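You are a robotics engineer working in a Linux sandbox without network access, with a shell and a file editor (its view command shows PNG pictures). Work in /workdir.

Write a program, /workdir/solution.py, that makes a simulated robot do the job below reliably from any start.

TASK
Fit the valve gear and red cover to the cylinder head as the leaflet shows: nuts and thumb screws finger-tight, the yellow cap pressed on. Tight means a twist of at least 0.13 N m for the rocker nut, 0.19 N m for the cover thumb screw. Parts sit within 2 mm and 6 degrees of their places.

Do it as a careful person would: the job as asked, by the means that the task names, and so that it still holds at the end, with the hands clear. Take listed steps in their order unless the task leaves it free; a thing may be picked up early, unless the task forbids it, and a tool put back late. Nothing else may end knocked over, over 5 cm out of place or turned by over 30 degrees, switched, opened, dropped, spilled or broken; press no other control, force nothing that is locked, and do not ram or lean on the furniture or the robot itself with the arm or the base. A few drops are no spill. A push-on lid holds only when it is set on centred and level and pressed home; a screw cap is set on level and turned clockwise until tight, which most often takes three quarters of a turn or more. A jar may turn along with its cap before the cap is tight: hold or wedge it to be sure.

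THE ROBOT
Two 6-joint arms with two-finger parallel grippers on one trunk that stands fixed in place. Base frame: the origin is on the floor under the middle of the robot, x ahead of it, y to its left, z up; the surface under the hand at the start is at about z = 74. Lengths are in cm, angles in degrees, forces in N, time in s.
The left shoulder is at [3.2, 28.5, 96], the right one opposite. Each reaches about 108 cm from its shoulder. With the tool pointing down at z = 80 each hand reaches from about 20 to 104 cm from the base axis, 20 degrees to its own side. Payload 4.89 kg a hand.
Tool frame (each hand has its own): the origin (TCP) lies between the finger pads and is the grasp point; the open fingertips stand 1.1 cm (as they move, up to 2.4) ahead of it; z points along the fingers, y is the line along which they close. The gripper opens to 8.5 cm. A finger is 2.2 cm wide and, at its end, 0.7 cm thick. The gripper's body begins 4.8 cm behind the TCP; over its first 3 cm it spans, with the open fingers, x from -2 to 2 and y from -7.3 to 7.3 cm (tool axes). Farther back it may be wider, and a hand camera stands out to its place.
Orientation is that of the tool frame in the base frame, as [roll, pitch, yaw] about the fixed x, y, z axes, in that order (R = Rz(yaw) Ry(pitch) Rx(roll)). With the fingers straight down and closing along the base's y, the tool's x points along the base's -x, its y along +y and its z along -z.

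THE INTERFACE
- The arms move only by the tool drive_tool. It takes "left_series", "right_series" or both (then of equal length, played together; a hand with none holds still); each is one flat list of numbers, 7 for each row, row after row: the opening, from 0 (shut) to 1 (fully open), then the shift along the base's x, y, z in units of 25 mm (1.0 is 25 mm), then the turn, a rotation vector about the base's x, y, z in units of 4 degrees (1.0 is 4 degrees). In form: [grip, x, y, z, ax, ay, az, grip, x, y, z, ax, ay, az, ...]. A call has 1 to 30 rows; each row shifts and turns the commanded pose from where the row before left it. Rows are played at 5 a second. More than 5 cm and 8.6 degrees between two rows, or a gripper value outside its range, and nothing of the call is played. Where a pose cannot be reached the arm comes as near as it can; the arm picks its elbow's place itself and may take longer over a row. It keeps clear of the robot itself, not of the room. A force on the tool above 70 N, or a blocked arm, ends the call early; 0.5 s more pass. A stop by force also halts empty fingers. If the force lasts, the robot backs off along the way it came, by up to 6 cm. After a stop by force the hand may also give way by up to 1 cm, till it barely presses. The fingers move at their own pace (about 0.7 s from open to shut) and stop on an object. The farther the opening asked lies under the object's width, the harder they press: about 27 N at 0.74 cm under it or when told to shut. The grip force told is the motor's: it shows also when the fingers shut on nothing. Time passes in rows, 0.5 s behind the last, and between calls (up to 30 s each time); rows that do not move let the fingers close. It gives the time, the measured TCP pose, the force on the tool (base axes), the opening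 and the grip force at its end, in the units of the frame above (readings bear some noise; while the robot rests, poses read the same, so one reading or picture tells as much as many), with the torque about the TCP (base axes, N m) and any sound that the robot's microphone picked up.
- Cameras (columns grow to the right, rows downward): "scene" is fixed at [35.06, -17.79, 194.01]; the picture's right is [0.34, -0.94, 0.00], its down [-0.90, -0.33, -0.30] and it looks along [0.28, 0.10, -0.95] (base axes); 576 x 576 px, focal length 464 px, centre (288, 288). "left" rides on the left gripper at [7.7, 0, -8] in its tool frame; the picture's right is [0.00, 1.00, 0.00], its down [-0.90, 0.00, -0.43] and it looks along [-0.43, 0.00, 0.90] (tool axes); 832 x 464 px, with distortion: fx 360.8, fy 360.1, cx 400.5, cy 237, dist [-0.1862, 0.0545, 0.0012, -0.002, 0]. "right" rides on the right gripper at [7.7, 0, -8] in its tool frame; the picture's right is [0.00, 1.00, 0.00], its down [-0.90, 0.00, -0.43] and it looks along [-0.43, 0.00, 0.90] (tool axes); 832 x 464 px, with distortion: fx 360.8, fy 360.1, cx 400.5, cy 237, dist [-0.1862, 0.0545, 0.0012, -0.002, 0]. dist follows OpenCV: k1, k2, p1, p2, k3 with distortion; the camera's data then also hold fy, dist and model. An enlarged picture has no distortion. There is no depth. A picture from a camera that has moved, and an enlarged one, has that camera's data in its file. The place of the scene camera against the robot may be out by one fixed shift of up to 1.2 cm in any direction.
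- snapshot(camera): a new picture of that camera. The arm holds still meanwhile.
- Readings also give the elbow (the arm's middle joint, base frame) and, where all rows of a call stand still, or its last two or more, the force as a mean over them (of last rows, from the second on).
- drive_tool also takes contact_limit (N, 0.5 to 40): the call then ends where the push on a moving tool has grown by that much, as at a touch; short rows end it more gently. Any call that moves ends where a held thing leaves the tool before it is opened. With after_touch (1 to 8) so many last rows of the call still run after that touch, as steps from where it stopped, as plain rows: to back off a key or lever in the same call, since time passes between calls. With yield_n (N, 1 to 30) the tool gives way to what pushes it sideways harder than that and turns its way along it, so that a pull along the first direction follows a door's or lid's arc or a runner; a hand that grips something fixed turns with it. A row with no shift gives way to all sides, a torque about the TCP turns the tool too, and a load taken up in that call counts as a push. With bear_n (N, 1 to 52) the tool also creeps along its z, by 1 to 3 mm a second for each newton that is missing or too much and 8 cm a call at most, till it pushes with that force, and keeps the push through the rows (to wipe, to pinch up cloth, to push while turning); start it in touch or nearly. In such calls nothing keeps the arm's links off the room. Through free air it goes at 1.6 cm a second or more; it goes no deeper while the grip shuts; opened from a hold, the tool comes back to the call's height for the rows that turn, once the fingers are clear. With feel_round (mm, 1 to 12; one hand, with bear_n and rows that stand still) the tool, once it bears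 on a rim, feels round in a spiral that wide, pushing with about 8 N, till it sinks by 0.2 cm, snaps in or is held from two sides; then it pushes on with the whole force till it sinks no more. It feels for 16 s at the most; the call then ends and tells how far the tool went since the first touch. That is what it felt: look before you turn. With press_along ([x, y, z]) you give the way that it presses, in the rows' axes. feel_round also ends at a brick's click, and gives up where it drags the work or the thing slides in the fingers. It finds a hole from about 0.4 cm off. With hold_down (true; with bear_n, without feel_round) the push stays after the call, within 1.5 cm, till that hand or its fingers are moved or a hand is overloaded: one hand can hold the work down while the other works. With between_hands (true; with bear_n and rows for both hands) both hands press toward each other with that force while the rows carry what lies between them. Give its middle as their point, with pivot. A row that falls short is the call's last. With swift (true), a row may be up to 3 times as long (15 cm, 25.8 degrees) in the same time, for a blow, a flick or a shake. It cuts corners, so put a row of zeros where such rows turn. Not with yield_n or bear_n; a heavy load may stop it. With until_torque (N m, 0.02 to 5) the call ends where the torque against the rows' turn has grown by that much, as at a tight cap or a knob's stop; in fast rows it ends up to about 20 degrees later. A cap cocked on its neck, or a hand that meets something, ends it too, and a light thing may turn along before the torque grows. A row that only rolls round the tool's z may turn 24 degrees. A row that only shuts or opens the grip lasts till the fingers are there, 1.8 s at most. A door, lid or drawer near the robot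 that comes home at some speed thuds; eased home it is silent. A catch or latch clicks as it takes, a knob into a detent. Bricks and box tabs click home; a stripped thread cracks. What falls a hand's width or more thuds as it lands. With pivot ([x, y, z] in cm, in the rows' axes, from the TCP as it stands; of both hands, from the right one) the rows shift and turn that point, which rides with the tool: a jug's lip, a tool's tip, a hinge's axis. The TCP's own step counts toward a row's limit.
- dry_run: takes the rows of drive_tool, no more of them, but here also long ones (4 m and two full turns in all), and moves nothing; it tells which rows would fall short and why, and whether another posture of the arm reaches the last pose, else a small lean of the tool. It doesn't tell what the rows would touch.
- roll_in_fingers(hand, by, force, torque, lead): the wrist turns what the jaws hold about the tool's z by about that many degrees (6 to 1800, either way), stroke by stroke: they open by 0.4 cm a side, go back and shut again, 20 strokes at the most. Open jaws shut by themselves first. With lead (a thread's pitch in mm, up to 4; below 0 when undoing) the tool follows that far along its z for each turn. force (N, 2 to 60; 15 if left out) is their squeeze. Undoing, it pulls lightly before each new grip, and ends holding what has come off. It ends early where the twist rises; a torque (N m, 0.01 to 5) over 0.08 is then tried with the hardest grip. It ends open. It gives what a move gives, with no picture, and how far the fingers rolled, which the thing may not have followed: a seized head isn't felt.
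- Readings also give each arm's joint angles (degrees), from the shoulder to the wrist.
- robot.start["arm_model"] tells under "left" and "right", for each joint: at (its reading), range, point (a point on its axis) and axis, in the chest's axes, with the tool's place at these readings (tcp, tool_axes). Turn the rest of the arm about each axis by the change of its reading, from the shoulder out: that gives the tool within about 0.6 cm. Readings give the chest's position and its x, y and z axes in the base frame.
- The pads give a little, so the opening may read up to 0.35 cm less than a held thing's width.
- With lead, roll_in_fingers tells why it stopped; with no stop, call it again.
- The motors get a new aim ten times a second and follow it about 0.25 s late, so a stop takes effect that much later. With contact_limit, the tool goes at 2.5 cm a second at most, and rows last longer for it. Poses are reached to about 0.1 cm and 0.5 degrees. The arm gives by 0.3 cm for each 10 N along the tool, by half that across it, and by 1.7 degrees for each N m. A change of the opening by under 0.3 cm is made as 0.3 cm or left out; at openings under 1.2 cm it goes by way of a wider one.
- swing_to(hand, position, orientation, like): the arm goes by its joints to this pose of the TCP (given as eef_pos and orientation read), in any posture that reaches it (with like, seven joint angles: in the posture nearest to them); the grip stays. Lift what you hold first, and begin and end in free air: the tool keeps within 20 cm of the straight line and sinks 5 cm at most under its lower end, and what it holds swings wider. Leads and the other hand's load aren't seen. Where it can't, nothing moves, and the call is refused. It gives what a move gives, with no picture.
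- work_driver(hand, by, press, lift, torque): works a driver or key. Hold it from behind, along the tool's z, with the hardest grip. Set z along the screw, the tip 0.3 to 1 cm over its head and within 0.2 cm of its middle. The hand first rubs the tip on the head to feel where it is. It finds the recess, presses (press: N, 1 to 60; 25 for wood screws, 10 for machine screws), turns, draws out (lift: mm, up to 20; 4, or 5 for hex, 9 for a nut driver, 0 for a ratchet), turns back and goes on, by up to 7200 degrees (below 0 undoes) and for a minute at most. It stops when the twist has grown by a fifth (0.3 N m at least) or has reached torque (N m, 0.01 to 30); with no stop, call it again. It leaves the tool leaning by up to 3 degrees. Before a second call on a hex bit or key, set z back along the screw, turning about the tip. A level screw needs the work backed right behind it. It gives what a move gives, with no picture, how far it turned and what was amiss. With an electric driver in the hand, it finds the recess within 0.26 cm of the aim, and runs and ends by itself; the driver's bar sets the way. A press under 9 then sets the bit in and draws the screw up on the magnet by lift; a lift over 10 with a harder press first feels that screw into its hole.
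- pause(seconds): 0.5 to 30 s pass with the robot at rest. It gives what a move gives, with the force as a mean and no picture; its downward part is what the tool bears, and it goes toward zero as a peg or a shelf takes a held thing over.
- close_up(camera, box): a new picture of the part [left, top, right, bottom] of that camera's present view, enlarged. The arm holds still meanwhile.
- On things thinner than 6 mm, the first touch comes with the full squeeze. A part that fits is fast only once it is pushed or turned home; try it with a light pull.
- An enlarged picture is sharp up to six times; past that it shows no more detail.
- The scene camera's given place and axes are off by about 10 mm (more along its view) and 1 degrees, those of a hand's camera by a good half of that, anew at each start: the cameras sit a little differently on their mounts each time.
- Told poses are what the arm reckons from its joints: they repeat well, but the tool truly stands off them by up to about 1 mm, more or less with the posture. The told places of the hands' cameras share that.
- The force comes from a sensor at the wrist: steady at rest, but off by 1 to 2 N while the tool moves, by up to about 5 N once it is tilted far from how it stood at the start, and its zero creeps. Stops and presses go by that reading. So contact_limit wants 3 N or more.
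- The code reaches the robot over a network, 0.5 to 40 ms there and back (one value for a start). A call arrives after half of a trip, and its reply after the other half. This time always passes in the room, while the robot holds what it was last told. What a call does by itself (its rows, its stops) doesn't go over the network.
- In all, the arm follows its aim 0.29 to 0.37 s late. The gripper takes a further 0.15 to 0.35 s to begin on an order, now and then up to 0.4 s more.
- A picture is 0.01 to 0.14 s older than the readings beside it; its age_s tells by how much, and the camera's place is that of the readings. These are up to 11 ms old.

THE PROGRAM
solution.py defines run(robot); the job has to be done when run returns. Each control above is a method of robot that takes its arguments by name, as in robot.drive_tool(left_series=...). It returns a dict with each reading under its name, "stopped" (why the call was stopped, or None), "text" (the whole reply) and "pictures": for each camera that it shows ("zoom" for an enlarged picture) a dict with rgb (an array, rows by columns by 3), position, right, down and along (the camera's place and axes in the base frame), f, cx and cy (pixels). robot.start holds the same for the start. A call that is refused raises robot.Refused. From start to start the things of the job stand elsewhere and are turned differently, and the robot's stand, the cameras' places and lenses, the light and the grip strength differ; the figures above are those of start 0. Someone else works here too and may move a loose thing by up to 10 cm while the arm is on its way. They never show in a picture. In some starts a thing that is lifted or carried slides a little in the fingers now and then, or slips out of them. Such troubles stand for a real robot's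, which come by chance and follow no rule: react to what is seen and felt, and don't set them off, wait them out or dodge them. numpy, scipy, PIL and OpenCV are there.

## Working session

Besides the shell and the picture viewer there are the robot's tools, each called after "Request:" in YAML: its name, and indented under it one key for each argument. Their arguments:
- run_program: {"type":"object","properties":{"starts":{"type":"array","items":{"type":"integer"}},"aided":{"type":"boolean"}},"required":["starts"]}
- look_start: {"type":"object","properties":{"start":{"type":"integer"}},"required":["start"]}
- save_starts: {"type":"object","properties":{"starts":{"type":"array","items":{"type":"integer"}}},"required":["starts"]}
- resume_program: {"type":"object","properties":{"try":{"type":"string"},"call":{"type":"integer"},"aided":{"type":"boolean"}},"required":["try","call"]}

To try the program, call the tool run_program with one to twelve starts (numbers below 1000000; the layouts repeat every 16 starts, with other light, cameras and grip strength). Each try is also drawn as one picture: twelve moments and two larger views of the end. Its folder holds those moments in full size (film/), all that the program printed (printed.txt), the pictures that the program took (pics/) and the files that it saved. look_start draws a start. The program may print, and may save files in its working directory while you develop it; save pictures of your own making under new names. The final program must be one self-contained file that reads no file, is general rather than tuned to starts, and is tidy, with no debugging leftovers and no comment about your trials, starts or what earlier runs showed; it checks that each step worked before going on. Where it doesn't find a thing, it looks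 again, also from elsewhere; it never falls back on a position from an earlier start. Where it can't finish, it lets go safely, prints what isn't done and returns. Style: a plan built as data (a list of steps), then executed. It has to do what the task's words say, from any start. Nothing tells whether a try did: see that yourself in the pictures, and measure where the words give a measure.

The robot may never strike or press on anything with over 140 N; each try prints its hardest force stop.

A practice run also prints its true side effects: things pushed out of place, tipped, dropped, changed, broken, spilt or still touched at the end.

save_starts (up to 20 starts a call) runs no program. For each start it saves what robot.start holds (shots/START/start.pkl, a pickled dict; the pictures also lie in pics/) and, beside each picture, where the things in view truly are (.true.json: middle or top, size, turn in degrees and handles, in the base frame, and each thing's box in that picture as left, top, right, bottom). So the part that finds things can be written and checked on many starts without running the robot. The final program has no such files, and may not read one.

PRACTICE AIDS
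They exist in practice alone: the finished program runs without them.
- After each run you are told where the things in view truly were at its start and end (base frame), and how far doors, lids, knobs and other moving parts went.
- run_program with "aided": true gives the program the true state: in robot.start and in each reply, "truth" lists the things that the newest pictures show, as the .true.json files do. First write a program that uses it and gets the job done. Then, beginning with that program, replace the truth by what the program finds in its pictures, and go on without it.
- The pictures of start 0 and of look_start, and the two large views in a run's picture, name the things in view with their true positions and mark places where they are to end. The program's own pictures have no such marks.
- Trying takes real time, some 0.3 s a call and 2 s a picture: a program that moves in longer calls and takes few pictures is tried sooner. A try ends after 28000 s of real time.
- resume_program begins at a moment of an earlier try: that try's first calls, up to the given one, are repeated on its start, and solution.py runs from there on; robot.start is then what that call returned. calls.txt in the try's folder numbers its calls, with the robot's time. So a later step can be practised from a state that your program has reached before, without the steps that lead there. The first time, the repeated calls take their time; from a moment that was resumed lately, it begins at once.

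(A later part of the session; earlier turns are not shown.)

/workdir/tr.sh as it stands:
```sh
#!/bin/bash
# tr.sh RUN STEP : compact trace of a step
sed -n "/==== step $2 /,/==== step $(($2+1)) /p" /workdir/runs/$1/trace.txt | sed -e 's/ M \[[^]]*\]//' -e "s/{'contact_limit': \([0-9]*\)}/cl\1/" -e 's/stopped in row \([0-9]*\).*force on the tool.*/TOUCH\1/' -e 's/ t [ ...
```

Request:
run_program:
  starts: [64,65,67,69,70,72,73,74,75,77,78,79]
  aided: true

```text
start 64: the simulator could not run this start; take another

start 65: the program ran to its end; ended at 1744 s after 724 calls; force stops 0; side effects: none; picture: runs/026_start65/film.png
truly, at the start (base frame, cm): pushrod middle [73.6, 25.1, 78.2], turned -85.0 degrees; rocker arm middle [46.7, 6.1, 74.7], turned 145.0 degrees; pivot collar middle [53.5, 10.3, 74.5], turned -3.0 degrees; pushrod middle [74.0, 21.1, 78.2], turned -85.0 degrees; rocker arm middle [94.1, 26.1, 74.7], turned 144.0 degrees; pivot collar middle [50.8, -0.6, 74.5], turned 97.0 degrees; pushrod middle [74.3, 17.1, 78.2], turned -85.0 degrees; rocker arm middle [66.0, 13.5, 74.7], turned 148.0 degrees; pivot collar middle [45.7, -10.9, 74.5], turned 158.0 degrees; pushrod middle [74.7, 13.1, 78.2], turned -85.0 degrees; rocker arm middle [55.9, 30.5, 74.7], turned -52.0 degrees; pivot collar middle [48.9, -15.8, 74.5], turned 7.0 degrees; rocker cover middle [63.9, -44.6, 78.9], turned 31.0 degrees; rocker nut middle [51.6, -24.3, 74.7], turned -145.0 degrees; rocker nut middle [42.0, -26.4, 74.7], turned 171.0 degrees; rocker nut middle [47.8, -19.6, 74.7], turned 26.0 degrees
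truly, at the end (base frame, cm): pushrod middle [59.2, -5.7, 79.0], turned -75.0 degrees; rocker arm middle [46.7, 6.1, 74.7], turned 145.0 degrees; pivot collar middle [46.1, 32.0, 74.5], turned 58.0 degrees; pushrod middle [62.6, 9.2, 74.4], turned 95.0 degrees; rocker arm middle [94.1, 26.1, 74.7], turned 144.0 degrees; pivot collar middle [50.8, -0.6, 74.5], turned 97.0 degrees; pushrod middle [59.2, -10.4, 79.0], turned -90.0 degrees; rocker arm middle [64.1, 26.0, 74.7], turned 89.0 degrees; pivot collar middle [45.7, -10.9, 74.5], turned 158.0 degrees; pushrod middle [59.2, -15.2, 79.0], turned -90.0 degrees; rocker arm middle [55.9, 30.5, 74.7], turned -52.0 degrees; pivot collar middle [48.9, -15.8, 74.5], turned 7.0 degrees; rocker cover middle [63.9, -44.6, 78.9], turned 31.0 degrees; rocker nut middle [51.6, -24.3, 74.7], turned -145.0 degrees; rocker nut middle [42.0, -26.4, 74.7], turned 171.0 degrees; rocker nut middle [47.8, -19.6, 74.7], turned 26.0 degrees
<v43 thumb screw [45. 19. 75.] t82 1.09> (survey c129 v43 lacks ) [0][1][2]{SLIP pushrod at [61. -1. 95.]} Trying again: the pushrod slipped out of the left hand.
(survey c244 v76 lacks ) [3]Trying again: there is no way to take a pushrod.
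(survey c375 v108 lacks ) Trying again: there is no way to take a pushrod.
(survey c422 v124 lacks ) Trying again: a pushrod lies a little elsewhere.
Trying again: a pushrod lies a little elsewhere.
Trying again: a pushrod lies a little elsewhere.
  slide pushrod 130 [-0.01  0.01 -0.01] [ -0.1 -10.6   0. ]
Trying again: the pushrod does not go into its place.
(survey c530 v152 lacks ) Trying again: a pushrod lies a little elsewhere.
  slide pushrod 159 [-0.01 -0.02 -0.01] [  0.5 -10.7  -0.4]
  slide pushrod 162 [ 0. -0.  0.] [ -0.1 -10.3   0. ]
Trying again: the pushrod does not go into its place.
  slide pushrod 165 [ 0.   -0.01  0.  ] [ 0.3 -2.5 -0.1]
<v186 pushrod [65.  9. 74.] t90 1.37> (survey c658 v186 lacks ) Trying again: there is no way to take a pushrod.
(survey c693 v198 lacks ) Trying again: a pushrod lies a little elsewhere.
Stopped: the pushrod took too many tries. Not fitted: pushrod, rocker, rocker, rocker, rocker, collar, collar, collar, collar, nut, nut, nut, nut, cover, thumb screw, thumb screw, cap.

start 67: the program ran to its end; ended at 1239 s after 520 calls; force stops 0; side effects: none; picture: runs/026_start67/film.png
truly, at the start (base frame, cm): pushrod middle [63.2, 38.1, 78.2], turned -78.0 degrees; rocker arm middle [44.4, 7.7, 74.7], turned 78.0 degrees; pivot collar middle [68.2, 5.8, 74.5], turned -74.0 degrees; pushrod middle [64.0, 34.2, 78.2], turned -78.0 degrees; rocker arm middle [39.6, 16.9, 74.7], turned 103.0 degrees; pivot collar middle [52.1, 34.4, 74.5], turned 105.0 degrees; pushrod middle [64.9, 30.3, 78.2], turned -78.0 degrees; rocker arm middle [76.8, 35.0, 74.7], turned 108.0 degrees; pivot collar middle [46.5, 2.3, 74.5], turned -151.0 degrees; pushrod middle [65.7, 26.3, 78.2], turned -78.0 degrees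; rocker arm middle [39.0, -0.1, 74.7], turned 75.0 degrees; pivot collar middle [55.4, 24.8, 74.5], turned 29.0 degrees; rocker cover middle [58.7, -31.9, 78.9], turned -3.0 degrees; rocker nut middle [49.1, -21.2, 74.7], turned -89.0 degrees; rocker nut middle [41.5, -9.2, 74.7], turned 158.0 degrees; rocker nut middle [44.6, -16.5, 74.7], turned 51.0 degrees
truly, at the end (base frame, cm): pushrod middle [54.2, -0.6, 79.0], turned -90.0 degrees; rocker arm middle [44.4, 7.7, 74.7], turned 78.0 degrees; pivot collar middle [68.2, 5.8, 74.5], turned -74.0 degrees; pushrod middle [54.1, -5.4, 79.0], turned -90.0 degrees; rocker arm middle [39.6, 16.9, 74.7], turned 103.0 degrees; pivot collar middle [52.1, 34.4, 74.5], turned 105.0 degrees; pushrod middle [53.3, -2.2, 80.2], turned 0.0 degrees; rocker arm middle [76.8, 35.0, 74.7], turned 108.0 degrees; pivot collar middle [46.5, 2.3, 74.5], turned -151.0 degrees; pushrod middle [54.2, -10.2, 79.0], turned -45.0 degrees; rocker arm middle [39.0, -0.1, 74.7], turned 75.0 degrees; pivot collar middle [55.4, 24.8, 74.5], turned 29.0 degrees; rocker cover middle [58.7, -31.9, 78.9], turned -3.0 degrees; rocker nut middle [49.1, -21.2, 74.7], turned -89.0 degrees; rocker nut middle [41.5, -9.2, 74.7], turned 158.0 degrees; rocker nut middle [44.6, -16.5, 74.7], turned 51.0 degrees
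<v44 thumb screw [37. 21. 75.] t94 1.10> (survey c133 v44 lacks ) [0]{SLIP pushrod at [58.  2. 95.]} Trying again: the pushrod slipped out of the left hand.
<v67 rocker [40. 17. 75.] t0 0.92> <v67 thumb screw [37. 21. 75.] t94 0.98> (survey c208 v67 lacks ) [1]{SLIP pushrod at [54. -4. 95.]} Trying again: the pushrod slipped out of the left hand.
<v94 rocker [40. 17. 75.] t0 0.92> <v94 thumb screw [37. 21. 75.] t94 0.99> (survey c312 v94 lacks ) [2][3]Trying again: a pushrod lies a little elsewhere.
Trying again: a pushrod is not where it was.
<v135 rocker [40. 17. 75.] t0 0.91> <v135 thumb screw [37. 21. 75.] t95 0.97> (survey c462 v135 lacks ) Trying again: a pushrod lies a little elsewhere.
Trying again: a pushrod lies a little elsewhere.
Trying again: a pushrod lies a little elsewhere.
Trying again: a pushrod lies a little elsewhere.
Trying again: a pushrod lies a little elsewhere.
Trying again: a pushrod lies a little elsewhere.
Trying again: a pushrod lies a little elsewhere.
Trying again: a pushrod lies a little elsewhere.
Trying again: a pushrod lies a little elsewhere.
Trying again: a pushrod lies a little elsewhere.
Trying again: a pushrod lies a little elsewhere.
Stopped: the pushrod took too many tries. Not fitted: pushrod, rocker, rocker, rocker, rocker, collar, collar, collar, collar, nut, nut, nut, nut, cover, thumb screw, thumb screw, cap.

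start 69: the simulator could not run this start; take another

start 70: the program ran to its end; ended at 3086 s after 889 calls; force stops 0; side effects: none; picture: runs/026_start70/film.png
truly, at the start (base frame, cm): pushrod middle [70.7, 28.8, 78.2], turned -86.0 degrees; rocker arm middle [53.9, 32.9, 74.7], turned 76.0 degrees; pivot collar middle [66.3, 38.4, 74.5], turned 166.0 degrees; pushrod middle [71.0, 24.8, 78.2], turned -86.0 degrees; rocker arm middle [61.4, 17.2, 74.7], turned -108.0 degrees; pivot collar middle [43.4, -9.7, 74.5], turned 47.0 degrees; pushrod middle [71.3, 20.8, 78.2], turned -86.0 degrees; rocker arm middle [77.5, -9.0, 74.7], turned -157.0 degrees; pivot collar middle [51.3, -4.6, 74.5], turned 14.0 degrees; pushrod middle [71.6, 16.8, 78.2], turned -86.0 degrees; rocker arm middle [50.7, 17.5, 74.7], turned -2.0 degrees; pivot collar middle [72.1, -4.1, 74.5], turned 7.0 degrees; rocker cover middle [64.3, -36.0, 78.9], turned 1.0 degrees; rocker nut middle [54.1, 10.6, 74.7], turned 54.0 degrees; rocker nut middle [78.6, -30.4, 74.7], turned -132.0 degrees; rocker nut middle [49.9, -34.8, 74.7], turned -101.0 degrees
truly, at the end (base frame, cm): pushrod middle [59.2, -0.9, 79.0], turned -90.0 degrees; rocker arm middle [62.2, -0.9, 83.0], turned -90.0 degrees; pivot collar middle [61.6, -0.8, 84.3], turned 125.0 degrees; pushrod middle [59.2, -5.6, 79.0], turned -90.0 degrees; rocker arm middle [62.2, -10.4, 83.0], turned -91.0 degrees; pivot collar middle [61.6, -5.6, 84.3], turned 52.0 degrees; pushrod middle [59.1, -10.4, 79.0], turned -90.0 degrees; rocker arm middle [62.2, -15.2, 83.0], turned -90.0 degrees; pivot collar middle [61.5, -15.2, 84.3], turned 14.0 degrees; pushrod middle [59.2, -15.2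, 79.0], turned -90.0 degrees; rocker arm middle [62.2, -5.6, 83.0], turned -90.0 degrees; pivot collar middle [61.6, -10.4, 84.3], turned -128.0 degrees; rocker cover middle [62.0, -8.0, 84.7], turned 90.0 degrees; rocker nut middle [61.6, -10.4, 85.5], turned 39.0 degrees; rocker nut middle [61.6, -5.6, 85.5], turned 41.0 degrees; rocker nut middle [61.6, -0.8, 85.5], turned -82.0 degrees
<v41 thumb screw [93. 25. 75.] t82 1.14> (survey c124 v41 lacks ) [0][1][2][3][4][5][6][7][8][9][10][11][12]{SLIP nut at [ 62. -15.  90.]} Trying again: the nut slipped out of the right hand.
(survey c518 v151 lacks nut) [13][14][15]{SLIP nut at [ 49. -20.  87.]} Trying again: the nut slipped out of the right hand.
<v182 thumb screw [93. 25. 75.] t82 1.12> (survey c639 v182 lacks ) [16][17][18][19][20]{SLIP thumb screw at [85. 20. 85.]} Trying again: the thumb screw slipped out of the left hand.
(survey c806 v224 lacks ) Trying again: a thumb screw lies a little elsewhere.
  slide thumb screw 229 [0.45 0.01 0.04] [ 0.4 -0.9  4. ]
[21]All parts are fitted.

start 72: the simulator could not run this start; take another

start 73: the program ran to its end; ended at 4476 s after 1414 calls; force stops 1, the hardest at 70 N; side effects: none; picture: runs/026_start73/film.png
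truly, at the start (base frame, cm): pushrod middle [76.5, 39.1, 78.2], turned -90.0 degrees; rocker arm middle [56.6, 35.1, 74.7], turned 114.0 degrees; pivot collar middle [63.3, 28.5, 74.5], turned 131.0 degrees; pushrod middle [76.5, 35.1, 78.2], turned -90.0 degrees; rocker arm middle [81.7, 5.1, 74.7], turned 1.0 degrees; pivot collar middle [67.9, 27.4, 74.5], turned 21.0 degrees; pushrod middle [76.5, 31.1, 78.2], turned -90.0 degrees; rocker arm middle [55.0, 16.1, 74.7], turned 103.0 degrees; pivot collar middle [54.0, 9.5, 74.5], turned 150.0 degrees; pushrod middle [76.5, 27.1, 78.2], turned -90.0 degrees; rocker arm middle [55.4, -5.0, 74.7], turned 145.0 degrees; pivot collar middle [83.3, 12.8, 74.5], turned 100.0 degrees; rocker cover middle [77.3, -31.0, 78.9], turned 151.0 degrees; rocker nut middle [59.1, -12.3, 74.7], turned 39.0 degrees; rocker nut middle [49.6, -9.1, 74.7], turned -19.0 degrees; rocker nut middle [81.1, -1.7, 74.7], turned 148.0 degrees
truly, at the end (base frame, cm): pushrod middle [64.2, 9.2, 79.0], turned -105.0 degrees; rocker arm middle [67.2, 4.4, 83.0], turned -88.0 degrees; pivot collar middle [66.6, 9.1, 84.3], turned 101.0 degrees; pushrod middle [64.1, 4.4, 79.0], turned -90.0 degrees; rocker arm middle [67.1, -5.3, 83.0], turned -90.0 degrees; pivot collar middle [66.6, 4.3, 84.3], turned -8.0 degrees; pushrod middle [64.2, -0.4, 79.0], turned -90.0 degrees; rocker arm middle [67.1, -0.5, 83.0], turned -89.0 degrees; pivot collar middle [66.5, -5.2, 84.3], turned 91.0 degrees; pushrod middle [64.2, -5.2, 79.0], turned -90.0 degrees; rocker arm middle [67.2, 9.1, 83.0], turned -90.0 degrees; pivot collar middle [66.6, -0.4, 84.3], turned 84.0 degrees; rocker cover middle [67.0, 2.0, 84.7], turned 90.0 degrees; rocker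 nut middle [66.6, -5.2, 85.5], turned 39.0 degrees; rocker nut middle [66.6, 4.4, 85.5], turned -22.0 degrees; rocker nut middle [66.6, 9.2, 85.5], turned 38.0 degrees
<v43 thumb screw [76.  1. 75.] t82 1.14> <v46 thumb screw [90. 34. 75.] t82 1.11> (survey c146 v46 lacks ) [0][1][2][3][4][5]Trying again: a rocker is not where it was.
<v102 thumb screw [76.  1. 75.] t82 1.15> (survey c351 v102 lacks ) [6][7][8]{SLIP collar at [58.  5. 87.]} Trying again: the collar slipped out of the left hand.
<v142 thumb screw [90. 34. 75.] t82 1.14> (survey c497 v142 lacks ) [9][10][11][12]{SLIP nut at [ 59. -12.  88.]} Trying again: the nut slipped out of the right hand.
<v190 thumb screw [76.  1. 75.] t82 1.15> <v193 thumb screw [90. 34. 75.] t82 1.17> (survey c681 v193 lacks ) [13][14][15][16]{take thumb screw tilt 82 pinch 1.9 lean 11 v218}   slide thumb screw 221 [0.61 0.01 0.01] [-0.3 -7.7 -1. ]
[17][18]  slide cover 227 [ 0.4  -0.01 -0.  ] [ 0.1 -1.3 -0. ]
Trying again: the cover does not go into its place.
<v249 thumb screw [90. 34. 75.] t82 1.12> (survey c907 v249 lacks ) [19]  slide thumb screw 258 [ 0.23 -0.03  0.02] [ 0.2 -1.6 -0.2]
[20]{SLIP thumb screw at [75. 21. 95.]} Trying again: the thumb screw slipped out of the left hand.
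(survey c1045 v284 lacks thumb screw) Trying again: no thumb screw is in sight.
(survey c1136 v314 lacks thumb screw) Trying again: no thumb screw is in sight.
(survey c1204 v337 lacks thumb screw) Trying again: no thumb screw is in sight.
(survey c1278 v363 lacks thumb screw) Trying again: no thumb screw is in sight.
(survey c1347 v386 lacks thumb screw) Trying again: no thumb screw is in sight.
<v402 thumb screw [81. 21. 78.] t67 0.60> (survey c1411 v409 lacks thumb screw) Trying again: no thumb screw is in sight.
Stopped: the thumb screw took too many tries. Not fitted: thumb screw, cap.

start 74: the program ran to its end; ended at 4777 s after 1587 calls; force stops 0; side effects: none; picture: runs/026_start74/film.png
truly, at the start (base frame, cm): pushrod middle [83.4, 33.7, 78.2], turned -93.0 degrees; rocker arm middle [67.2, 12.2, 74.7], turned 87.0 degrees; pivot collar middle [53.2, 5.9, 74.5], turned 22.0 degrees; pushrod middle [83.2, 29.7, 78.2], turned -93.0 degrees; rocker arm middle [58.3, 25.9, 74.7], turned 103.0 degrees; pivot collar middle [67.1, 22.4, 74.5], turned -95.0 degrees; pushrod middle [83.0, 25.7, 78.2], turned -93.0 degrees; rocker arm middle [87.2, -16.9, 74.7], turned 39.0 degrees; pivot collar middle [76.1, 21.7, 74.5], turned 51.0 degrees; pushrod middle [82.8, 21.7, 78.2], turned -93.0 degrees; rocker arm middle [103.8, 21.4, 74.7], turned -51.0 degrees; pivot collar middle [84.2, -4.9, 74.5], turned 27.0 degrees; rocker cover middle [83.1, -39.2, 78.9], turned 169.0 degrees; rocker nut middle [62.1, -22.7, 74.7], turned 48.0 degrees; rocker nut middle [57.9, -29.2, 74.7], turned -34.0 degrees; rocker nut middle [63.9, -32.3, 74.7], turned 111.0 degrees
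truly, at the end (base frame, cm): pushrod middle [69.3, -0.8, 79.0], turned -90.0 degrees; rocker arm middle [72.2, -15.2, 83.0], turned -90.0 degrees; pivot collar middle [71.6, -10.4, 84.3], turned 21.0 degrees; pushrod middle [69.2, -5.6, 79.0], turned -106.0 degrees; rocker arm middle [72.2, -10.4, 83.0], turned -90.0 degrees; pivot collar middle [71.6, -0.8, 84.3], turned -125.0 degrees; pushrod middle [69.3, -10.4, 79.0], turned -99.0 degrees; rocker arm middle [72.2, -5.6, 83.0], turned -90.0 degrees; pivot collar middle [71.6, -5.6, 84.3], turned 93.0 degrees; pushrod middle [69.1, -15.2, 79.0], turned -90.0 degrees; rocker arm middle [72.2, -0.8, 83.0], turned -90.0 degrees; rocker cover middle [72.0, -8.0, 84.7], turned -90.0 degrees; rocker nut middle [71.6, -15.2, 85.5], turned 40.0 degrees; rocker nut middle [71.6, -5.6, 85.5], turned -20.0 degrees; rocker nut middle [71.6, -0.8, 85.5], turned 100.0 degrees; rocker nut middle [71.6, -10.4, 85.5], turned -140.0 degrees
(survey c112 v35 lacks ) [0][1]{SLIP pushrod at [83. 26. 88.]} Trying again: the pushrod slipped out of the left hand.
(survey c201 v61 lacks ) [2][3][4]{SLIP rocker at [ 79. -16.  90.]} Trying again: the rocker slipped out of the right hand.
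<v102 rocker [ 82. -18.  75.] t180 1.07> (survey c357 v102 lacks ) Trying again: the rocker slipped out of the right hand.
<v126 rocker [ 82. -18.  75.] t180 1.06> (survey c444 v126 lacks ) Trying again: a rocker is not where it was.
<v145 rocker [ 82. -18.  75.] t180 1.09> (survey c510 v145 lacks ) [5][6]{take rocker tilt 180 pinch 7.5 lean 16 v157} {take rocker tilt 180 pinch 7.5 lean 32 v161} {take rocker tilt 90 pinch 7.5 lean 40 v165} [7]{take rocker tilt 0 pinch 7.5 lean 32 v175} [8][9][10]{SLIP collar at [74.  8. 89.]} Trying again: the collar slipped out of the left hand.
(survey c784 v216 lacks ) [11][12][13][14][15][16]{take thumb screw tilt 82 pinch 1.9 lean 11 v253} [17][18][19]Trying again: a thumb screw lies a little elsewhere.
Trying again: a thumb screw lies a little elsewhere.
Trying again: a thumb screw lies a little elsewhere.
  slide thumb screw 269 [-0.51 -0.01 -0.01] [-0.2  4.   3.6]
Trying again: the thumb screw cannot be fitted as it is held.
  slide thumb screw 273 [ 0.19 -0.   -0.01] [ 0.1  1.5 -0.9]
(survey c1068 v286 lacks ) Trying again: the thumb screw slipped out of the left hand.
(survey c1131 v305 lacks ) Trying again: the thumb screw slipped out of the left hand.
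(survey c1203 v327 lacks thumb screw) [20]Trying again: no thumb screw is in sight.
(survey c1308 v355 lacks thumb screw) Trying again: no thumb screw is in sight.
(survey c1367 v374 lacks thumb screw) Trying again: no thumb screw is in sight.
(survey c1427 v394 lacks thumb screw) Trying again: no thumb screw is in sight.
(survey c1474 v410 lacks thumb screw) Trying again: no thumb screw is in sight.
(survey c1536 v430 lacks thumb screw) Trying again: no thumb screw is in sight.
(survey c1584 v446 lacks thumb screw) Trying again: no thumb screw is in sight.
Stopped: the thumb screw took too many tries. Not fitted: thumb screw, cap.

start 75: the program ran to its end; ended at 3391 s after 1322 calls; force stops 0; side effects: none; picture: runs/026_start75/film.png
truly, at the start (base frame, cm): pushrod middle [86.5, 35.4, 78.2], turned -95.0 degrees; rocker arm middle [64.7, 19.7, 74.7], turned 41.0 degrees; pivot collar middle [94.6, 37.4, 74.5], turned 169.0 degrees; pushrod middle [86.1, 31.4, 78.2], turned -95.0 degrees; rocker arm middle [56.2, 4.1, 74.7], turned -91.0 degrees; pivot collar middle [78.2, 14.4, 74.5], turned -117.0 degrees; pushrod middle [85.7, 27.4, 78.2], turned -95.0 degrees; rocker arm middle [88.4, 3.9, 74.7], turned 37.0 degrees; pivot collar middle [72.6, 24.9, 74.5], turned -48.0 degrees; pushrod middle [85.4, 23.4, 78.2], turned -95.0 degrees; rocker arm middle [54.5, -3.7, 74.7], turned -128.0 degrees; pivot collar middle [62.4, 33.6, 74.5], turned -35.0 degrees; rocker cover middle [84.5, -42.0, 78.9], turned 4.0 degrees; rocker nut middle [83.8, -17.6, 74.7], turned -137.0 degrees; rocker nut middle [62.3, -41.5, 74.7], turned 14.0 degrees; rocker nut middle [53.1, -32.8, 74.7], turned -22.0 degrees
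truly, at the end (base frame, cm): pushrod middle [69.2, 4.2, 79.0], turned 120.0 degrees; rocker arm middle [72.2, -0.7, 83.0], turned -91.0 degrees; pivot collar middle [71.6, 4.2, 84.3], turned 138.0 degrees; pushrod middle [69.2, -0.6, 79.0], turned -90.0 degrees; rocker arm middle [72.2, -5.4, 83.0], turned -90.0 degrees; pivot collar middle [71.6, -10.2, 84.3], turned -178.0 degrees; pushrod middle [69.2, -5.4, 79.0], turned -98.0 degrees; rocker arm middle [72.2, 4.2, 83.0], turned -90.0 degrees; pivot collar middle [71.5, -5.4, 84.3], turned -79.0 degrees; pushrod middle [69.2, -10.2, 79.0], turned -90.0 degrees; rocker arm middle [72.2, -10.2, 83.0], turned -91.0 degrees; pivot collar middle [71.6, -0.6, 84.3], turned -64.0 degrees; rocker cover middle [84.5, -42.0, 78.9], turned 4.0 degrees; rocker nut middle [62.1, -28.1, 74.7], turned 150.0 degrees; rocker nut middle [62.3, -41.5, 74.7], turned 14.0 degrees; rocker nut middle [53.1, -32.8, 74.7], turned -22.0 degrees
<v39 rocker [89.  3. 75.] t0 1.03> <v41 thumb screw [88. -3. 77.] t73 0.87> (survey c129 v41 lacks ) [0][1]{SLIP pushrod at [86. 27. 88.]} Trying again: the pushrod slipped out of the left hand.
<v69 thumb screw [88. -3. 75.] t82 1.04> (survey c222 v69 lacks ) [2][3]{SLIP pushrod at [78. 21. 91.]} Trying again: the pushrod slipped out of the left hand.
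<v101 rocker [89.  3. 75.] t0 1.04> <v103 thumb screw [88. -4. 77.] t73 0.86> (survey c352 v103 lacks ) [4][5][6][7][8][9][10][11][12]{SLIP nut at [ 71. -10.  90.]} Trying again: the nut slipped out of the right hand.
(survey c655 v182 lacks ) Trying again: the nut does not go into its place.
<v207 thumb screw [88. -3. 75.] t82 1.03> (survey c741 v207 lacks ) [13]Trying again: the nut does not go into its place.
(survey c847 v239 lacks ) Trying again: the nut does not go into its place.
<v263 thumb screw [88. -3. 78.] t68 0.83> (survey c938 v267 lacks ) Trying again: the nut does not go into its place.
(survey c1024 v293 lacks ) Trying again: the nut does not go into its place.
<v317 thumb screw [88. -3. 75.] t80 0.84> (survey c1120 v323 lacks ) Trying again: the nut does not go into its place.
(survey c1201 v349 lacks ) Trying again: the nut does not go into its place.
<v373 thumb screw [88. -3. 78.] t67 0.86> (survey c1281 v373 lacks ) Trying again: the nut does not go into its place.
Stopped: the nut took too many tries. Not fitted: nut, nut, nut, cover, thumb screw, thumb screw, cap.

start 77: the program ran to its end; ended at 3081 s after 925 calls; force stops 0; side effects: none; picture: runs/026_start77/film.png
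truly, at the start (base frame, cm): pushrod middle [78.0, 31.0, 78.2], turned -90.0 degrees; rocker arm middle [64.9, 30.4, 74.7], turned 112.0 degrees; pivot collar middle [53.9, 20.9, 74.5], turned -173.0 degrees; pushrod middle [78.0, 27.0, 78.2], turned -90.0 degrees; rocker arm middle [53.0, 1.3, 74.7], turned -175.0 degrees; pivot collar middle [65.0, 24.6, 74.5], turned -57.0 degrees; pushrod middle [78.0, 23.0, 78.2], turned -90.0 degrees; rocker arm middle [88.3, 21.2, 74.7], turned -132.0 degrees; pivot collar middle [47.1, 7.8, 74.5], turned 149.0 degrees; pushrod middle [78.0, 19.0, 78.2], turned -90.0 degrees; rocker arm middle [59.4, 14.2, 74.7], turned 99.0 degrees; pivot collar middle [54.5, -11.5, 74.5], turned 151.0 degrees; rocker cover middle [78.7, -47.7, 78.9], turned -165.0 degrees; rocker nut middle [88.4, -30.5, 74.7], turned 52.0 degrees; rocker nut middle [56.4, -20.1, 74.7], turned -110.0 degrees; rocker nut middle [55.5, -41.9, 74.7], turned -140.0 degrees
truly, at the end (base frame, cm): pushrod middle [64.2, -0.8, 79.0], turned -90.0 degrees; rocker arm middle [67.1, -0.8, 83.0], turned -90.0 degrees; pivot collar middle [66.6, -10.5, 84.3], turned 172.0 degrees; pushrod middle [64.2, -5.6, 79.0], turned -90.0 degrees; rocker arm middle [67.1, -15.2, 83.0], turned -90.0 degrees; pivot collar middle [66.6, -5.6, 84.3], turned -88.0 degrees; pushrod middle [64.2, -10.4, 79.0], turned -90.0 degrees; rocker arm middle [67.1, -5.6, 83.0], turned -91.0 degrees; pivot collar middle [66.6, -0.8, 84.3], turned 145.0 degrees; pushrod middle [64.2, -15.3, 79.0], turned -89.0 degrees; rocker arm middle [67.2, -10.4, 83.0], turned -90.0 degrees; pivot collar middle [66.6, -15.3, 84.3], turned 153.0 degrees; rocker cover middle [67.0, -8.0, 84.7], turned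 -90.0 degrees; rocker nut middle [66.6, -5.6, 85.5], turned -19.0 degrees; rocker nut middle [66.6, -15.2, 85.5], turned 56.0 degrees; rocker nut middle [66.6, -0.8, 85.5], turned -139.0 degrees
<v41 rocker [88. 22. 75.] t0 1.13> <v45 thumb screw [78. -6. 75.] t82 1.22> (survey c145 v45 lacks ) [0]{SLIP pushrod at [78. 19. 88.]} Trying again: the pushrod slipped out of the left hand.
(survey c213 v64 lacks ) [1][2][3][4][5][6][7]{SLIP rocker at [66. 22. 80.]} Trying again: the rocker slipped out of the left hand.
<v130 thumb screw [78. -6. 75.] t82 1.23> (survey c450 v130 lacks ) {take rocker tilt 0 pinch 7.5 lean 0 v131} [8][9]{SLIP collar at [ 67. -11.  90.]} Trying again: the collar slipped out of the right hand.
(survey c588 v166 lacks ) [10][11][12][13][14][15][16]{take thumb screw tilt 82 pinch 1.9 lean 11 v213} [17][18][19][20][21]All parts are fitted.

start 78: the program ran to its end; ended at 2975 s after 1077 calls; force stops 0; side effects: none; picture: runs/026_start78/film.png
truly, at the start (base frame, cm): pushrod middle [73.0, 36.0, 78.2], turned -90.0 degrees; rocker arm middle [89.8, 38.7, 74.7], turned -5.0 degrees; pivot collar middle [73.3, 5.3, 74.5], turned 16.0 degrees; pushrod middle [73.0, 32.0, 78.2], turned -90.0 degrees; rocker arm middle [52.6, 18.0, 74.7], turned 74.0 degrees; pivot collar middle [50.5, 28.9, 74.5], turned 63.0 degrees; pushrod middle [73.0, 28.0, 78.2], turned -90.0 degrees; rocker arm middle [49.4, 0.9, 74.7], turned 126.0 degrees; pivot collar middle [64.1, 35.7, 74.5], turned -138.0 degrees; pushrod middle [73.0, 24.0, 78.2], turned -90.0 degrees; rocker arm middle [85.6, 29.2, 74.7], turned 37.0 degrees; pivot collar middle [44.9, -8.4, 74.5], turned -117.0 degrees; rocker cover middle [69.2, -39.7, 78.9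], turned 148.0 degrees; rocker nut middle [55.9, -23.8, 74.7], turned 59.0 degrees; rocker nut middle [46.5, -14.9, 74.7], turned 131.0 degrees; rocker nut middle [72.2, -10.4, 74.7], turned -178.0 degrees
truly, at the end (base frame, cm): pushrod middle [59.2, 4.1, 79.0], turned -90.0 degrees; rocker arm middle [62.2, 4.2, 83.0], turned -90.0 degrees; pivot collar middle [61.6, -5.4, 84.3], turned 16.0 degrees; pushrod middle [59.2, -0.7, 79.0], turned -90.0 degrees; rocker arm middle [62.2, -5.4, 83.0], turned -90.0 degrees; pivot collar middle [61.6, -0.6, 84.3], turned -20.0 degrees; pushrod middle [59.2, -5.5, 79.0], turned -90.0 degrees; rocker arm middle [62.1, -10.3, 83.0], turned -90.0 degrees; pivot collar middle [61.6, 4.2, 84.3], turned -169.0 degrees; pushrod middle [59.2, -10.3, 79.0], turned -90.0 degrees; rocker arm middle [62.2, -0.7, 83.0], turned -88.0 degrees; pivot collar middle [61.5, -10.2, 84.3], turned -126.0 degrees; rocker cover middle [69.2, -39.7, 78.9], turned 148.0 degrees; rocker nut middle [61.6, -10.2, 85.5], turned 101.0 degrees; rocker nut middle [61.6, -5.4, 85.5], turned 101.0 degrees; rocker nut middle [69.8, -12.8, 74.7], turned 174.0 degrees
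(survey c124 v40 lacks ) [0][1][2][3][4][5][6]Trying again: the rocker slipped out of the left hand.
Trying again: the load slipped out of the left hand.
(survey c333 v99 lacks ) [7]Trying again: a rocker is not where it was.
(survey c402 v119 lacks ) [8]Trying again: the collar slipped out of the right hand.
<v147 thumb screw [51. 35. 75.] t82 1.11> (survey c498 v147 lacks ) [9][10][11][12]Trying again: the nut slipped out of the right hand.
(survey c640 v186 lacks ) [13][14][15]{SLIP nut at [ 61. -20.  87.]} Trying again: the nut slipped out of the right hand.
<v227 thumb screw [51. 35. 75.] t82 1.08> (survey c792 v227 lacks ) Trying again: there is no way to take a nut.
<v243 nut [ 70. -13.  75.] t0 1.21> (survey c835 v243 lacks ) Trying again: there is no way to take a nut.
<v262 thumb screw [51. 35. 75.] t82 1.16> <v266 nut [ 70. -13.  75.] t0 1.21> (survey c904 v266 lacks ) Trying again: there is no way to take a nut.
<v282 nut [ 70. -13.  75.] t0 1.18> (survey c953 v282 lacks ) Trying again: there is no way to take a nut.
<v301 thumb screw [51. 35. 75.] t82 1.11> <v305 nut [ 70. -13.  75.] t0 1.21> (survey c1026 v305 lacks ) Trying again: there is no way to take a nut.
<v321 nut [ 70. -13.  75.] t0 1.19> (survey c1074 v321 lacks ) Trying again: there is no way to take a nut.
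Stopped: the nut took too many tries. Not fitted: nut, cover, thumb screw, thumb screw, cap.

start 79: the program ran to its end; ended at 3918 s after 1496 calls; force stops 0; side effects: none; picture: runs/026_start79/film.png
truly, at the start (base frame, cm): pushrod middle [73.0, 26.0, 78.2], turned -90.0 degrees; rocker arm middle [46.7, 1.4, 74.7], turned 8.0 degrees; pivot collar middle [87.6, 26.2, 74.5], turned -19.0 degrees; pushrod middle [73.0, 22.0, 78.2], turned -90.0 degrees; rocker arm middle [43.3, 15.1, 74.7], turned -134.0 degrees; pivot collar middle [56.5, 16.6, 74.5], turned -5.0 degrees; pushrod middle [73.0, 18.0, 78.2], turned -90.0 degrees; rocker arm middle [62.8, 10.2, 74.7], turned 110.0 degrees; pivot collar middle [82.7, 11.9, 74.5], turned -70.0 degrees; pushrod middle [73.0, 14.0, 78.2], turned -90.0 degrees; rocker arm middle [64.0, 17.5, 74.7], turned 98.0 degrees; pivot collar middle [48.6, -23.8, 74.5], turned -26.0 degrees; rocker cover middle [66.2, -40.7, 78.9], turned 175.0 degrees; rocker nut middle [52.6, -20.2, 74.7], turned 80.0 degrees; rocker nut middle [54.1, -28.1, 74.7], turned -143.0 degrees; rocker nut middle [49.7, -30.4, 74.7], turned 168.0 degrees
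truly, at the end (base frame, cm): pushrod middle [59.2, -5.8, 79.0], turned -90.0 degrees; rocker arm middle [62.2, -20.2, 83.0], turned -90.0 degrees; pivot collar middle [61.6, -10.7, 84.3], turned -52.0 degrees; pushrod middle [59.2, -10.6, 79.0], turned -89.0 degrees; rocker arm middle [62.1, -5.8, 83.0], turned -90.0 degrees; pivot collar middle [61.6, -20.2, 84.3], turned -51.0 degrees; pushrod middle [59.2, -15.4, 79.0], turned -90.0 degrees; rocker arm middle [62.2, -15.4, 83.0], turned -88.0 degrees; pivot collar middle [61.6, -15.4, 84.3], turned 68.0 degrees; pushrod middle [59.2, -20.2, 79.0], turned -139.0 degrees; rocker arm middle [62.2, -10.6, 83.0], turned -90.0 degrees; pivot collar middle [54.2, -24.0, 74.9], turned -46.0 degrees; rocker cover middle [66.2, -40.7, 78.9], turned 175.0 degrees; rocker nut middle [46.1, -4.0, 74.7], turned 119.0 degrees; rocker nut middle [46.0, -38.0, 74.7], turned 150.0 degrees; rocker nut middle [46.0, -28.0, 74.7], turned -150.0 degrees
(survey c118 v39 lacks ) [0][1][2][3][4][5][6][7]Trying again: a rocker is not where it was.
(survey c349 v103 lacks ) {SLIP rocker at [52.  2. 89.]} Trying again: the rocker slipped out of the left hand.
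(survey c401 v118 lacks ) [8]{SLIP collar at [ 61. -20.  90.]} Trying again: the collar slipped out of the right hand.
<v148 thumb screw [77. -6. 75.] t82 1.17> <v156 collar [ 48. -17.  75.] t90 0.63> <v172 collar [57. -4. 81.] t87 0.57> (survey c565 v172 lacks ) [9]{SLIP collar at [71. -3. 89.]} Trying again: the collar slipped out of the left hand.
<v196 collar [91. -1. 75.] t90 0.63> <v200 collar [ 54. -24.  75.] t90 0.75> <v210 collar [ 67. -15.  81.] t91 0.60> (survey c708 v214 lacks ) [10][11]Trying again: there is no way to take a collar.
<v259 collar [ 54. -24.  75.] t90 0.79> <v279 collar [ 67. -15.  81.] t92 0.57> <v283 collar [57. -4. 81.] t86 0.58> (survey c945 v283 lacks ) Trying again: there is no way to take a collar.
<v297 collar [98. -0. 75.] t90 0.58> <v299 collar [91. -1. 75.] t90 0.79> <v319 collar [57. -4. 81.] t86 0.60> (survey c1045 v319 lacks collar) Trying again: no collar is in sight.
<v351 collar [ 48. -15.  75.] t90 0.60> <v359 collar [ 67. -15.  81.] t92 0.61> <v363 collar [57. -4. 81.] t90 0.57> (survey c1170 v363 lacks ) {take collar tilt 92 pinch 2.0 lean 48 v363} Trying again: a collar is not where it was.
<v380 collar [ 54. -24.  75.] t90 0.77> <v384 collar [90. -1. 75.] t90 0.59> <v390 collar [87. -2. 75.] t90 0.73> (survey c1272 v398 lacks ) Trying again: there is no way to take a collar.
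(survey c1395 v442 lacks collar) Trying again: no collar is in sight.
<v458 collar [ 54. -24.  75.] t90 0.80> <v462 collar [89. -2. 75.] t90 0.72> <v472 collar [ 67. -15.  81.] t90 0.57> <v476 collar [57. -4. 81.] t87 0.59> (survey c1492 v476 lacks ) Trying again: there is no way to take a collar.
Stopped: the collar took too many tries. Not fitted: collar, nut, nut, nut, nut, cover, thumb screw, thumb screw, cap.
```

```bash
cd /workdir; ./tr.sh 026_start65 3 | grep -v "^[0-9]* [lr] \|view [0-9]* \(survey\|look_round\)" | cut -c1-150 | head -120
```

```text
==== step 3 pushrod call 285
 view 84 sight
 fit rocker [66.26 13.94 74. ] yaw -122.0 axis [0. 0. 1.] moved [0.03 0. 0. ] edges 0.75
 view 85 sight
 fit rocker [66.27 13.93 74. ] yaw -120.9 axis [0. 0. 1.] moved [ 0.01 -0. 0. ] edges 0.71
 view 86 sight
 fit rocker [66.25 13.94 74. ] yaw -121.9 axis [0. 0. 1.] moved [-0.01 -0.05 0. ] edges 0.64
 view 87 sight_load
 fit rocker [64.59 26. 76.86] yaw -180.0 axis [0.01 0. 1. ] moved [-0. -0.01 -0. ] edges 0.60
 load [-0.01 -0. 1.96] shift [ 0. -0. 0.] turn [ 0. 0. -0.1]
 view 88 sight
 fit collar [53.52 10.27 74. ] yaw -0.0 axis [0. 0. 1.] moved [ 0.03 -0.01 0. ] edges 0.88
 view 89 sight
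 fit collar [53.53 10.32 74. ] yaw -0.0 axis [0. 0. 1.] moved [ 0.01 -0.05 0. ] edges 0.76
 view 90 sight
 fit collar [53.54 10.28 74. ] yaw -0.0 axis [0. 0. 1.] moved [ 0.01 -0.04 0. ] edges 0.71
 view 91 sight_load
 fit collar [46.07 32.04 76.83] yaw 60.1 axis [0. 0. 1.] moved [0. 0.01 0. ] edges 0.63
 load [-0. 0.01 2. ] shift [-0.01 0.01 -0. ] turn [-0. 0. -0.]
 view 92 sight
 fit thumb screw [61.33 16.62 74.25] yaw -168.8 axis [-0.97 -0.19 0.14] moved [ 0.01 -0.02 0. ] edges 0.76
 view 93 sight
 fit thumb screw [61.31 16.62 74.25] yaw -169.2 axis [-0.97 -0.19 0.14] moved [ 0.08 -0.1 0. ] edges 0.68
 view 94 sight
 fit thumb screw [61.26 16.63 74.25] yaw -169.0 axis [-0.97 -0.19 0.14] moved [ 0.02 -0.01 0. ] edges 0.58
 view 95 sight_load
 fit thumb screw [60.74 18.08 77.02] yaw 179.9 axis [-0.99 0. 0.14] moved [ 0.01 -0.03 -0.01] edges 0.53
 load [ 0.01 -0.01 1.07] shift [-0.01 -0.01 -0.01] turn [0. 0.1 0.1]
 stock 
 cover [ 63.83 -44.57 82.7 ] 1.12 
 pushrod [59.89 8.83 74.4 ] [-1. -0.07 0. ] 1.59 
 cap [ 45.54 -50.81 75.1 ] 1.16 
 collar [46.02 31.93 74.6 ] 1.15 
 collar [ 45.61 -11.02 74.6 ] 1.12 
 thumb screw [52.26 17.97 75.47] [-0.99 0.01 0.14] 1.11 
 collar [ 48.84 -15.85 74.6 ] 1.10 
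 nut [ 71.49 -29.59 74.8 ] 1.10 
 nut [ 41.98 -26.5 74.8 ] 1.09 
 collar [50.74 -0.66 74.6 ] 1.08 
 rocker [46.95 6.48 74.85] 1.06 
 nut [ 47.78 -19.71 74.8 ] 1.06 
 rocker [55.41 30.03 74.85] 1.03 
 nut [ 51.56 -24.39 74.8 ] 1.01 
 rocker [64.58 25.91 74.85] 0.94 
 thumb screw [45.27 19.08 75.47] [0.66 0.73 0.14] 0.92 
 rocker [94.4 26.44 74.85] 0.88
 truth 
 {'name': 'pushrod','centre': [59.2,-5.7,79.0],'size': [0.8,0.8,7.2]} 
 {'name': 'rocker arm','centre': [46.7,6.1,74.7],'size': [2.4,7.6,1.5]} 
 {'name': 'pivot collar','centre': [46.1,32.0,74.5],'size': [2.0,2.0,1.0]} 
 {'name': 'pushrod','centre': [62.6,9.2,74.4],'size': [0.8,0.8,7.2]} 
 {'name': 'rocker arm','centre': [94.1,26.1,74.7],'size': [2.4,7.6,1.5]} 
 {'name': 'pivot collar','centre': [50.8,-0.6,74.5],'size': [2.0,2.0,1.0]} 
 {'name': 'pushrod','centre': [59.2,-10.4,79.0],'size': [0.8,0.8,7.2]} 
 {'name': 'rocker arm','centre': [64.1,26.0,74.7],'size': [2.4,7.6,1.5]} 
 {'name': 'pivot collar','centre': [45.7,-10.9,74.5],'size': [2.0,2.0,1.0]} 
 {'name': 'pushrod','centre': [59.2,-15.2,79.0],'size': [0.8,0.8,7.2]} 
 {'name': 'rocker arm','centre': [55.9,30.5,74.7],'size': [2.4,7.6,1.5]} 
 {'name': 'pivot collar','centre': [48.9,-15.8,74.5],'size': [2.0,2.0,1.0]} 
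 {'name': 'rocker cover','centre': [63.9,-44.6,78.9],'size': [22.4,11.6,9.8]} 
 {'name': 'rocker nut','centre': [51.6,-24.3,74.7],'size': [1.7,2.0,1.4]} 
 {'name': 'rocker nut','centre': [42.0,-26.4,74.7],'size': [1.7,2.0,1.4]} 
 {'name': 'rocker nut','centre': [47.8,-19.6,74.7],'size': [1.7,2.0,1.4]}
 stock 
 cover [ 63.85 -44.57 82.7 ] 1.11 
 thumb screw [52.25 17.96 75.47] [-0.99 0.01 0.14] 1.15 
 cap [ 45.57 -50.74 75.1 ] 1.15 
 collar [46.05 31.94 74.6 ] 1.12 
 pushrod [40.41 13.31 74.4 ] [-0.6 -0.8 0. ] 1.11 
 collar [ 45.6 -10.99 74.6 ] 1.10 
 nut [ 41.97 -26.43 74.8 ] 1.08 
 collar [ 48.8 -15.81 74.6 ] 1.08 
 nut [ 71.47 -29.62 74.8 ] 1.04 
 nut [ 51.54 -24.35 74.8 ] 1.04 
 rocker [55.43 30.08 74.85] 1.03 
 nut [ 47.76 -19.66 74.8 ] 1.03 
 collar [50.72 -0.62 74.6 ] 1.02 
 thumb screw [45.19 19.21 75.47] [0.65 0.75 0.14] 1.01 
 rocker [46.96 6.51 74.85] 1.00 
 rocker [64.6 25.97 74.85] 0.98 
 rocker [94.41 26.47 74.85] 0.95
 truth 
 {'name': 'pushrod','centre': [59.2,-5.7,79.0],'size': [0.8,0.8,7.2]} 
 {'name': 'rocker arm','centre': [46.7,6.1,74.7],'size': [2.4,7.6,1.5]} 
 {'name': 'pivot collar','centre': [46.1,32.0,74.5],'size': [2.0,2.0,1.0]} 
 {'name': 'pushrod','centre': [62.6,9.2,74.4],'size': [0.8,0.8,7.2]} 
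 {'name': 'rocker arm','centre': [94.1,26.1,74.7],'size': [2.4,7.6,1.5]} 
 {'name': 'pivot collar','centre': [50.8,-0.6,74.5],'size': [2.0,2.0,1.0]} 
 {'name': 'pushrod','centre': [59.2,-10.4,79.0],'size': [0.8,0.8,7.2]} 
 {'name': 'rocker arm','centre': [64.1,26.0,74.7],'size': [2.4,7.6,1.5]} 
 {'name': 'pivot collar','centre': [45.7,-10.9,74.5],'size': [2.0,2.0,1.0]} 
 {'name': 'pushrod','centre': [59.2,-15.2,79.0],'size': [0.8,0.8,7.2]} 
 {'name': 'rocker arm','centre': [55.9,30.5,74.7],'size': [2.4,7.6,1.5]} 
 {'name': 'pivot collar','centre': [48.9,-15.8,74.5],'size': [2.0,2.0,1.0]} 
 {'name': 'rocker cover','centre': [63.9,-44.6,78.9],'size': [22.4,11.6,9.8]} 
 {'name': 'rocker nut','centre': [51.6,-24.3,74.7],'size': [1.7,2.0,1.4]} 
 {'name': 'rocker nut','centre': [42.0,-26.4,74.7],'size': [1.7,2.0,1.4]} 
 {'name': 'rocker nut','centre': [47.8,-19.6,74.7],'size': [1.7,2.0,1.4]}
 view 124 sight
 fit pushrod [45.43 18.6 74.4 ] yaw -133.8 axis [-0.69 -0.72 0. ] moved [ 0.12 -0.19 0. ] edges 0.72
 view 125 sight
 fit pushrod [46.38 19.72 74.4 ] yaw -133.0 axis [-0.68 -0.73 0. ] moved [ 0.05 -0.13 0. ] edges 0.62
 view 126 sight
 fit pushrod [45.18 18.4 74.4 ] yaw -133.4 axis [-0.69 -0.73 0. ] moved [-0.13 -0. 0. ] edges 0.80
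 view 127 sight
 fit pushrod [45.26 18.39 74.4 ] yaw -134.3 axis [-0.7 -0.72 0. ] moved [-0.04 -0.07 0. ] edges 0.78
 view 128 sight
 fit pushrod [45.8 18.63 74.4 ] yaw -138.2 axis [-0.75 -0.67 0. ] moved [ 0.05 -0.06 0. ] edges 0.73
 view 129 sight
 fit pushrod [45.82 18.72 74.4 ] yaw -137.1 axis [-0.73 -0.68 0. ] moved [ 0.02 -0.03 0. ] edges 0.69
 view 130 sight_load
 fit pushrod [61.18 0.15 81.36] yaw -30.4 axis [-0.16 0.09 0.98] moved [ 0.04 -0.01 0.02] edges 0.67
 load [-0.88 0.01 2.27] shift [-0.01 0.01 -0.01] turn [ -0.1 -10.6 0. ]
 view 131 sight_work
 fit cylinder head [62.05 -8.08 79.67] yaw -0.0 axis [0. 0. 1.] moved [ 0.03 -0.05 0. ] edges 0.39
 view 132 sight_work
 fit cylinder head [62.07 -8.05 79.67] yaw -0.0 axis [0. 0. 1.] moved [0.02 0.02 0. ] edges 0.42
 view 133 sight_load
 fit pushrod [60.29 0.57 81.25] yaw -30.3 axis [-0.03 0.02 1. ] moved [-0.04 -0.02 -0.01] edges 0.72
 load [-0.88 -0.01 2.28] shift [ 0.01 -0.01 0. ] turn [ 0.2 -2.4 -0.1]
```

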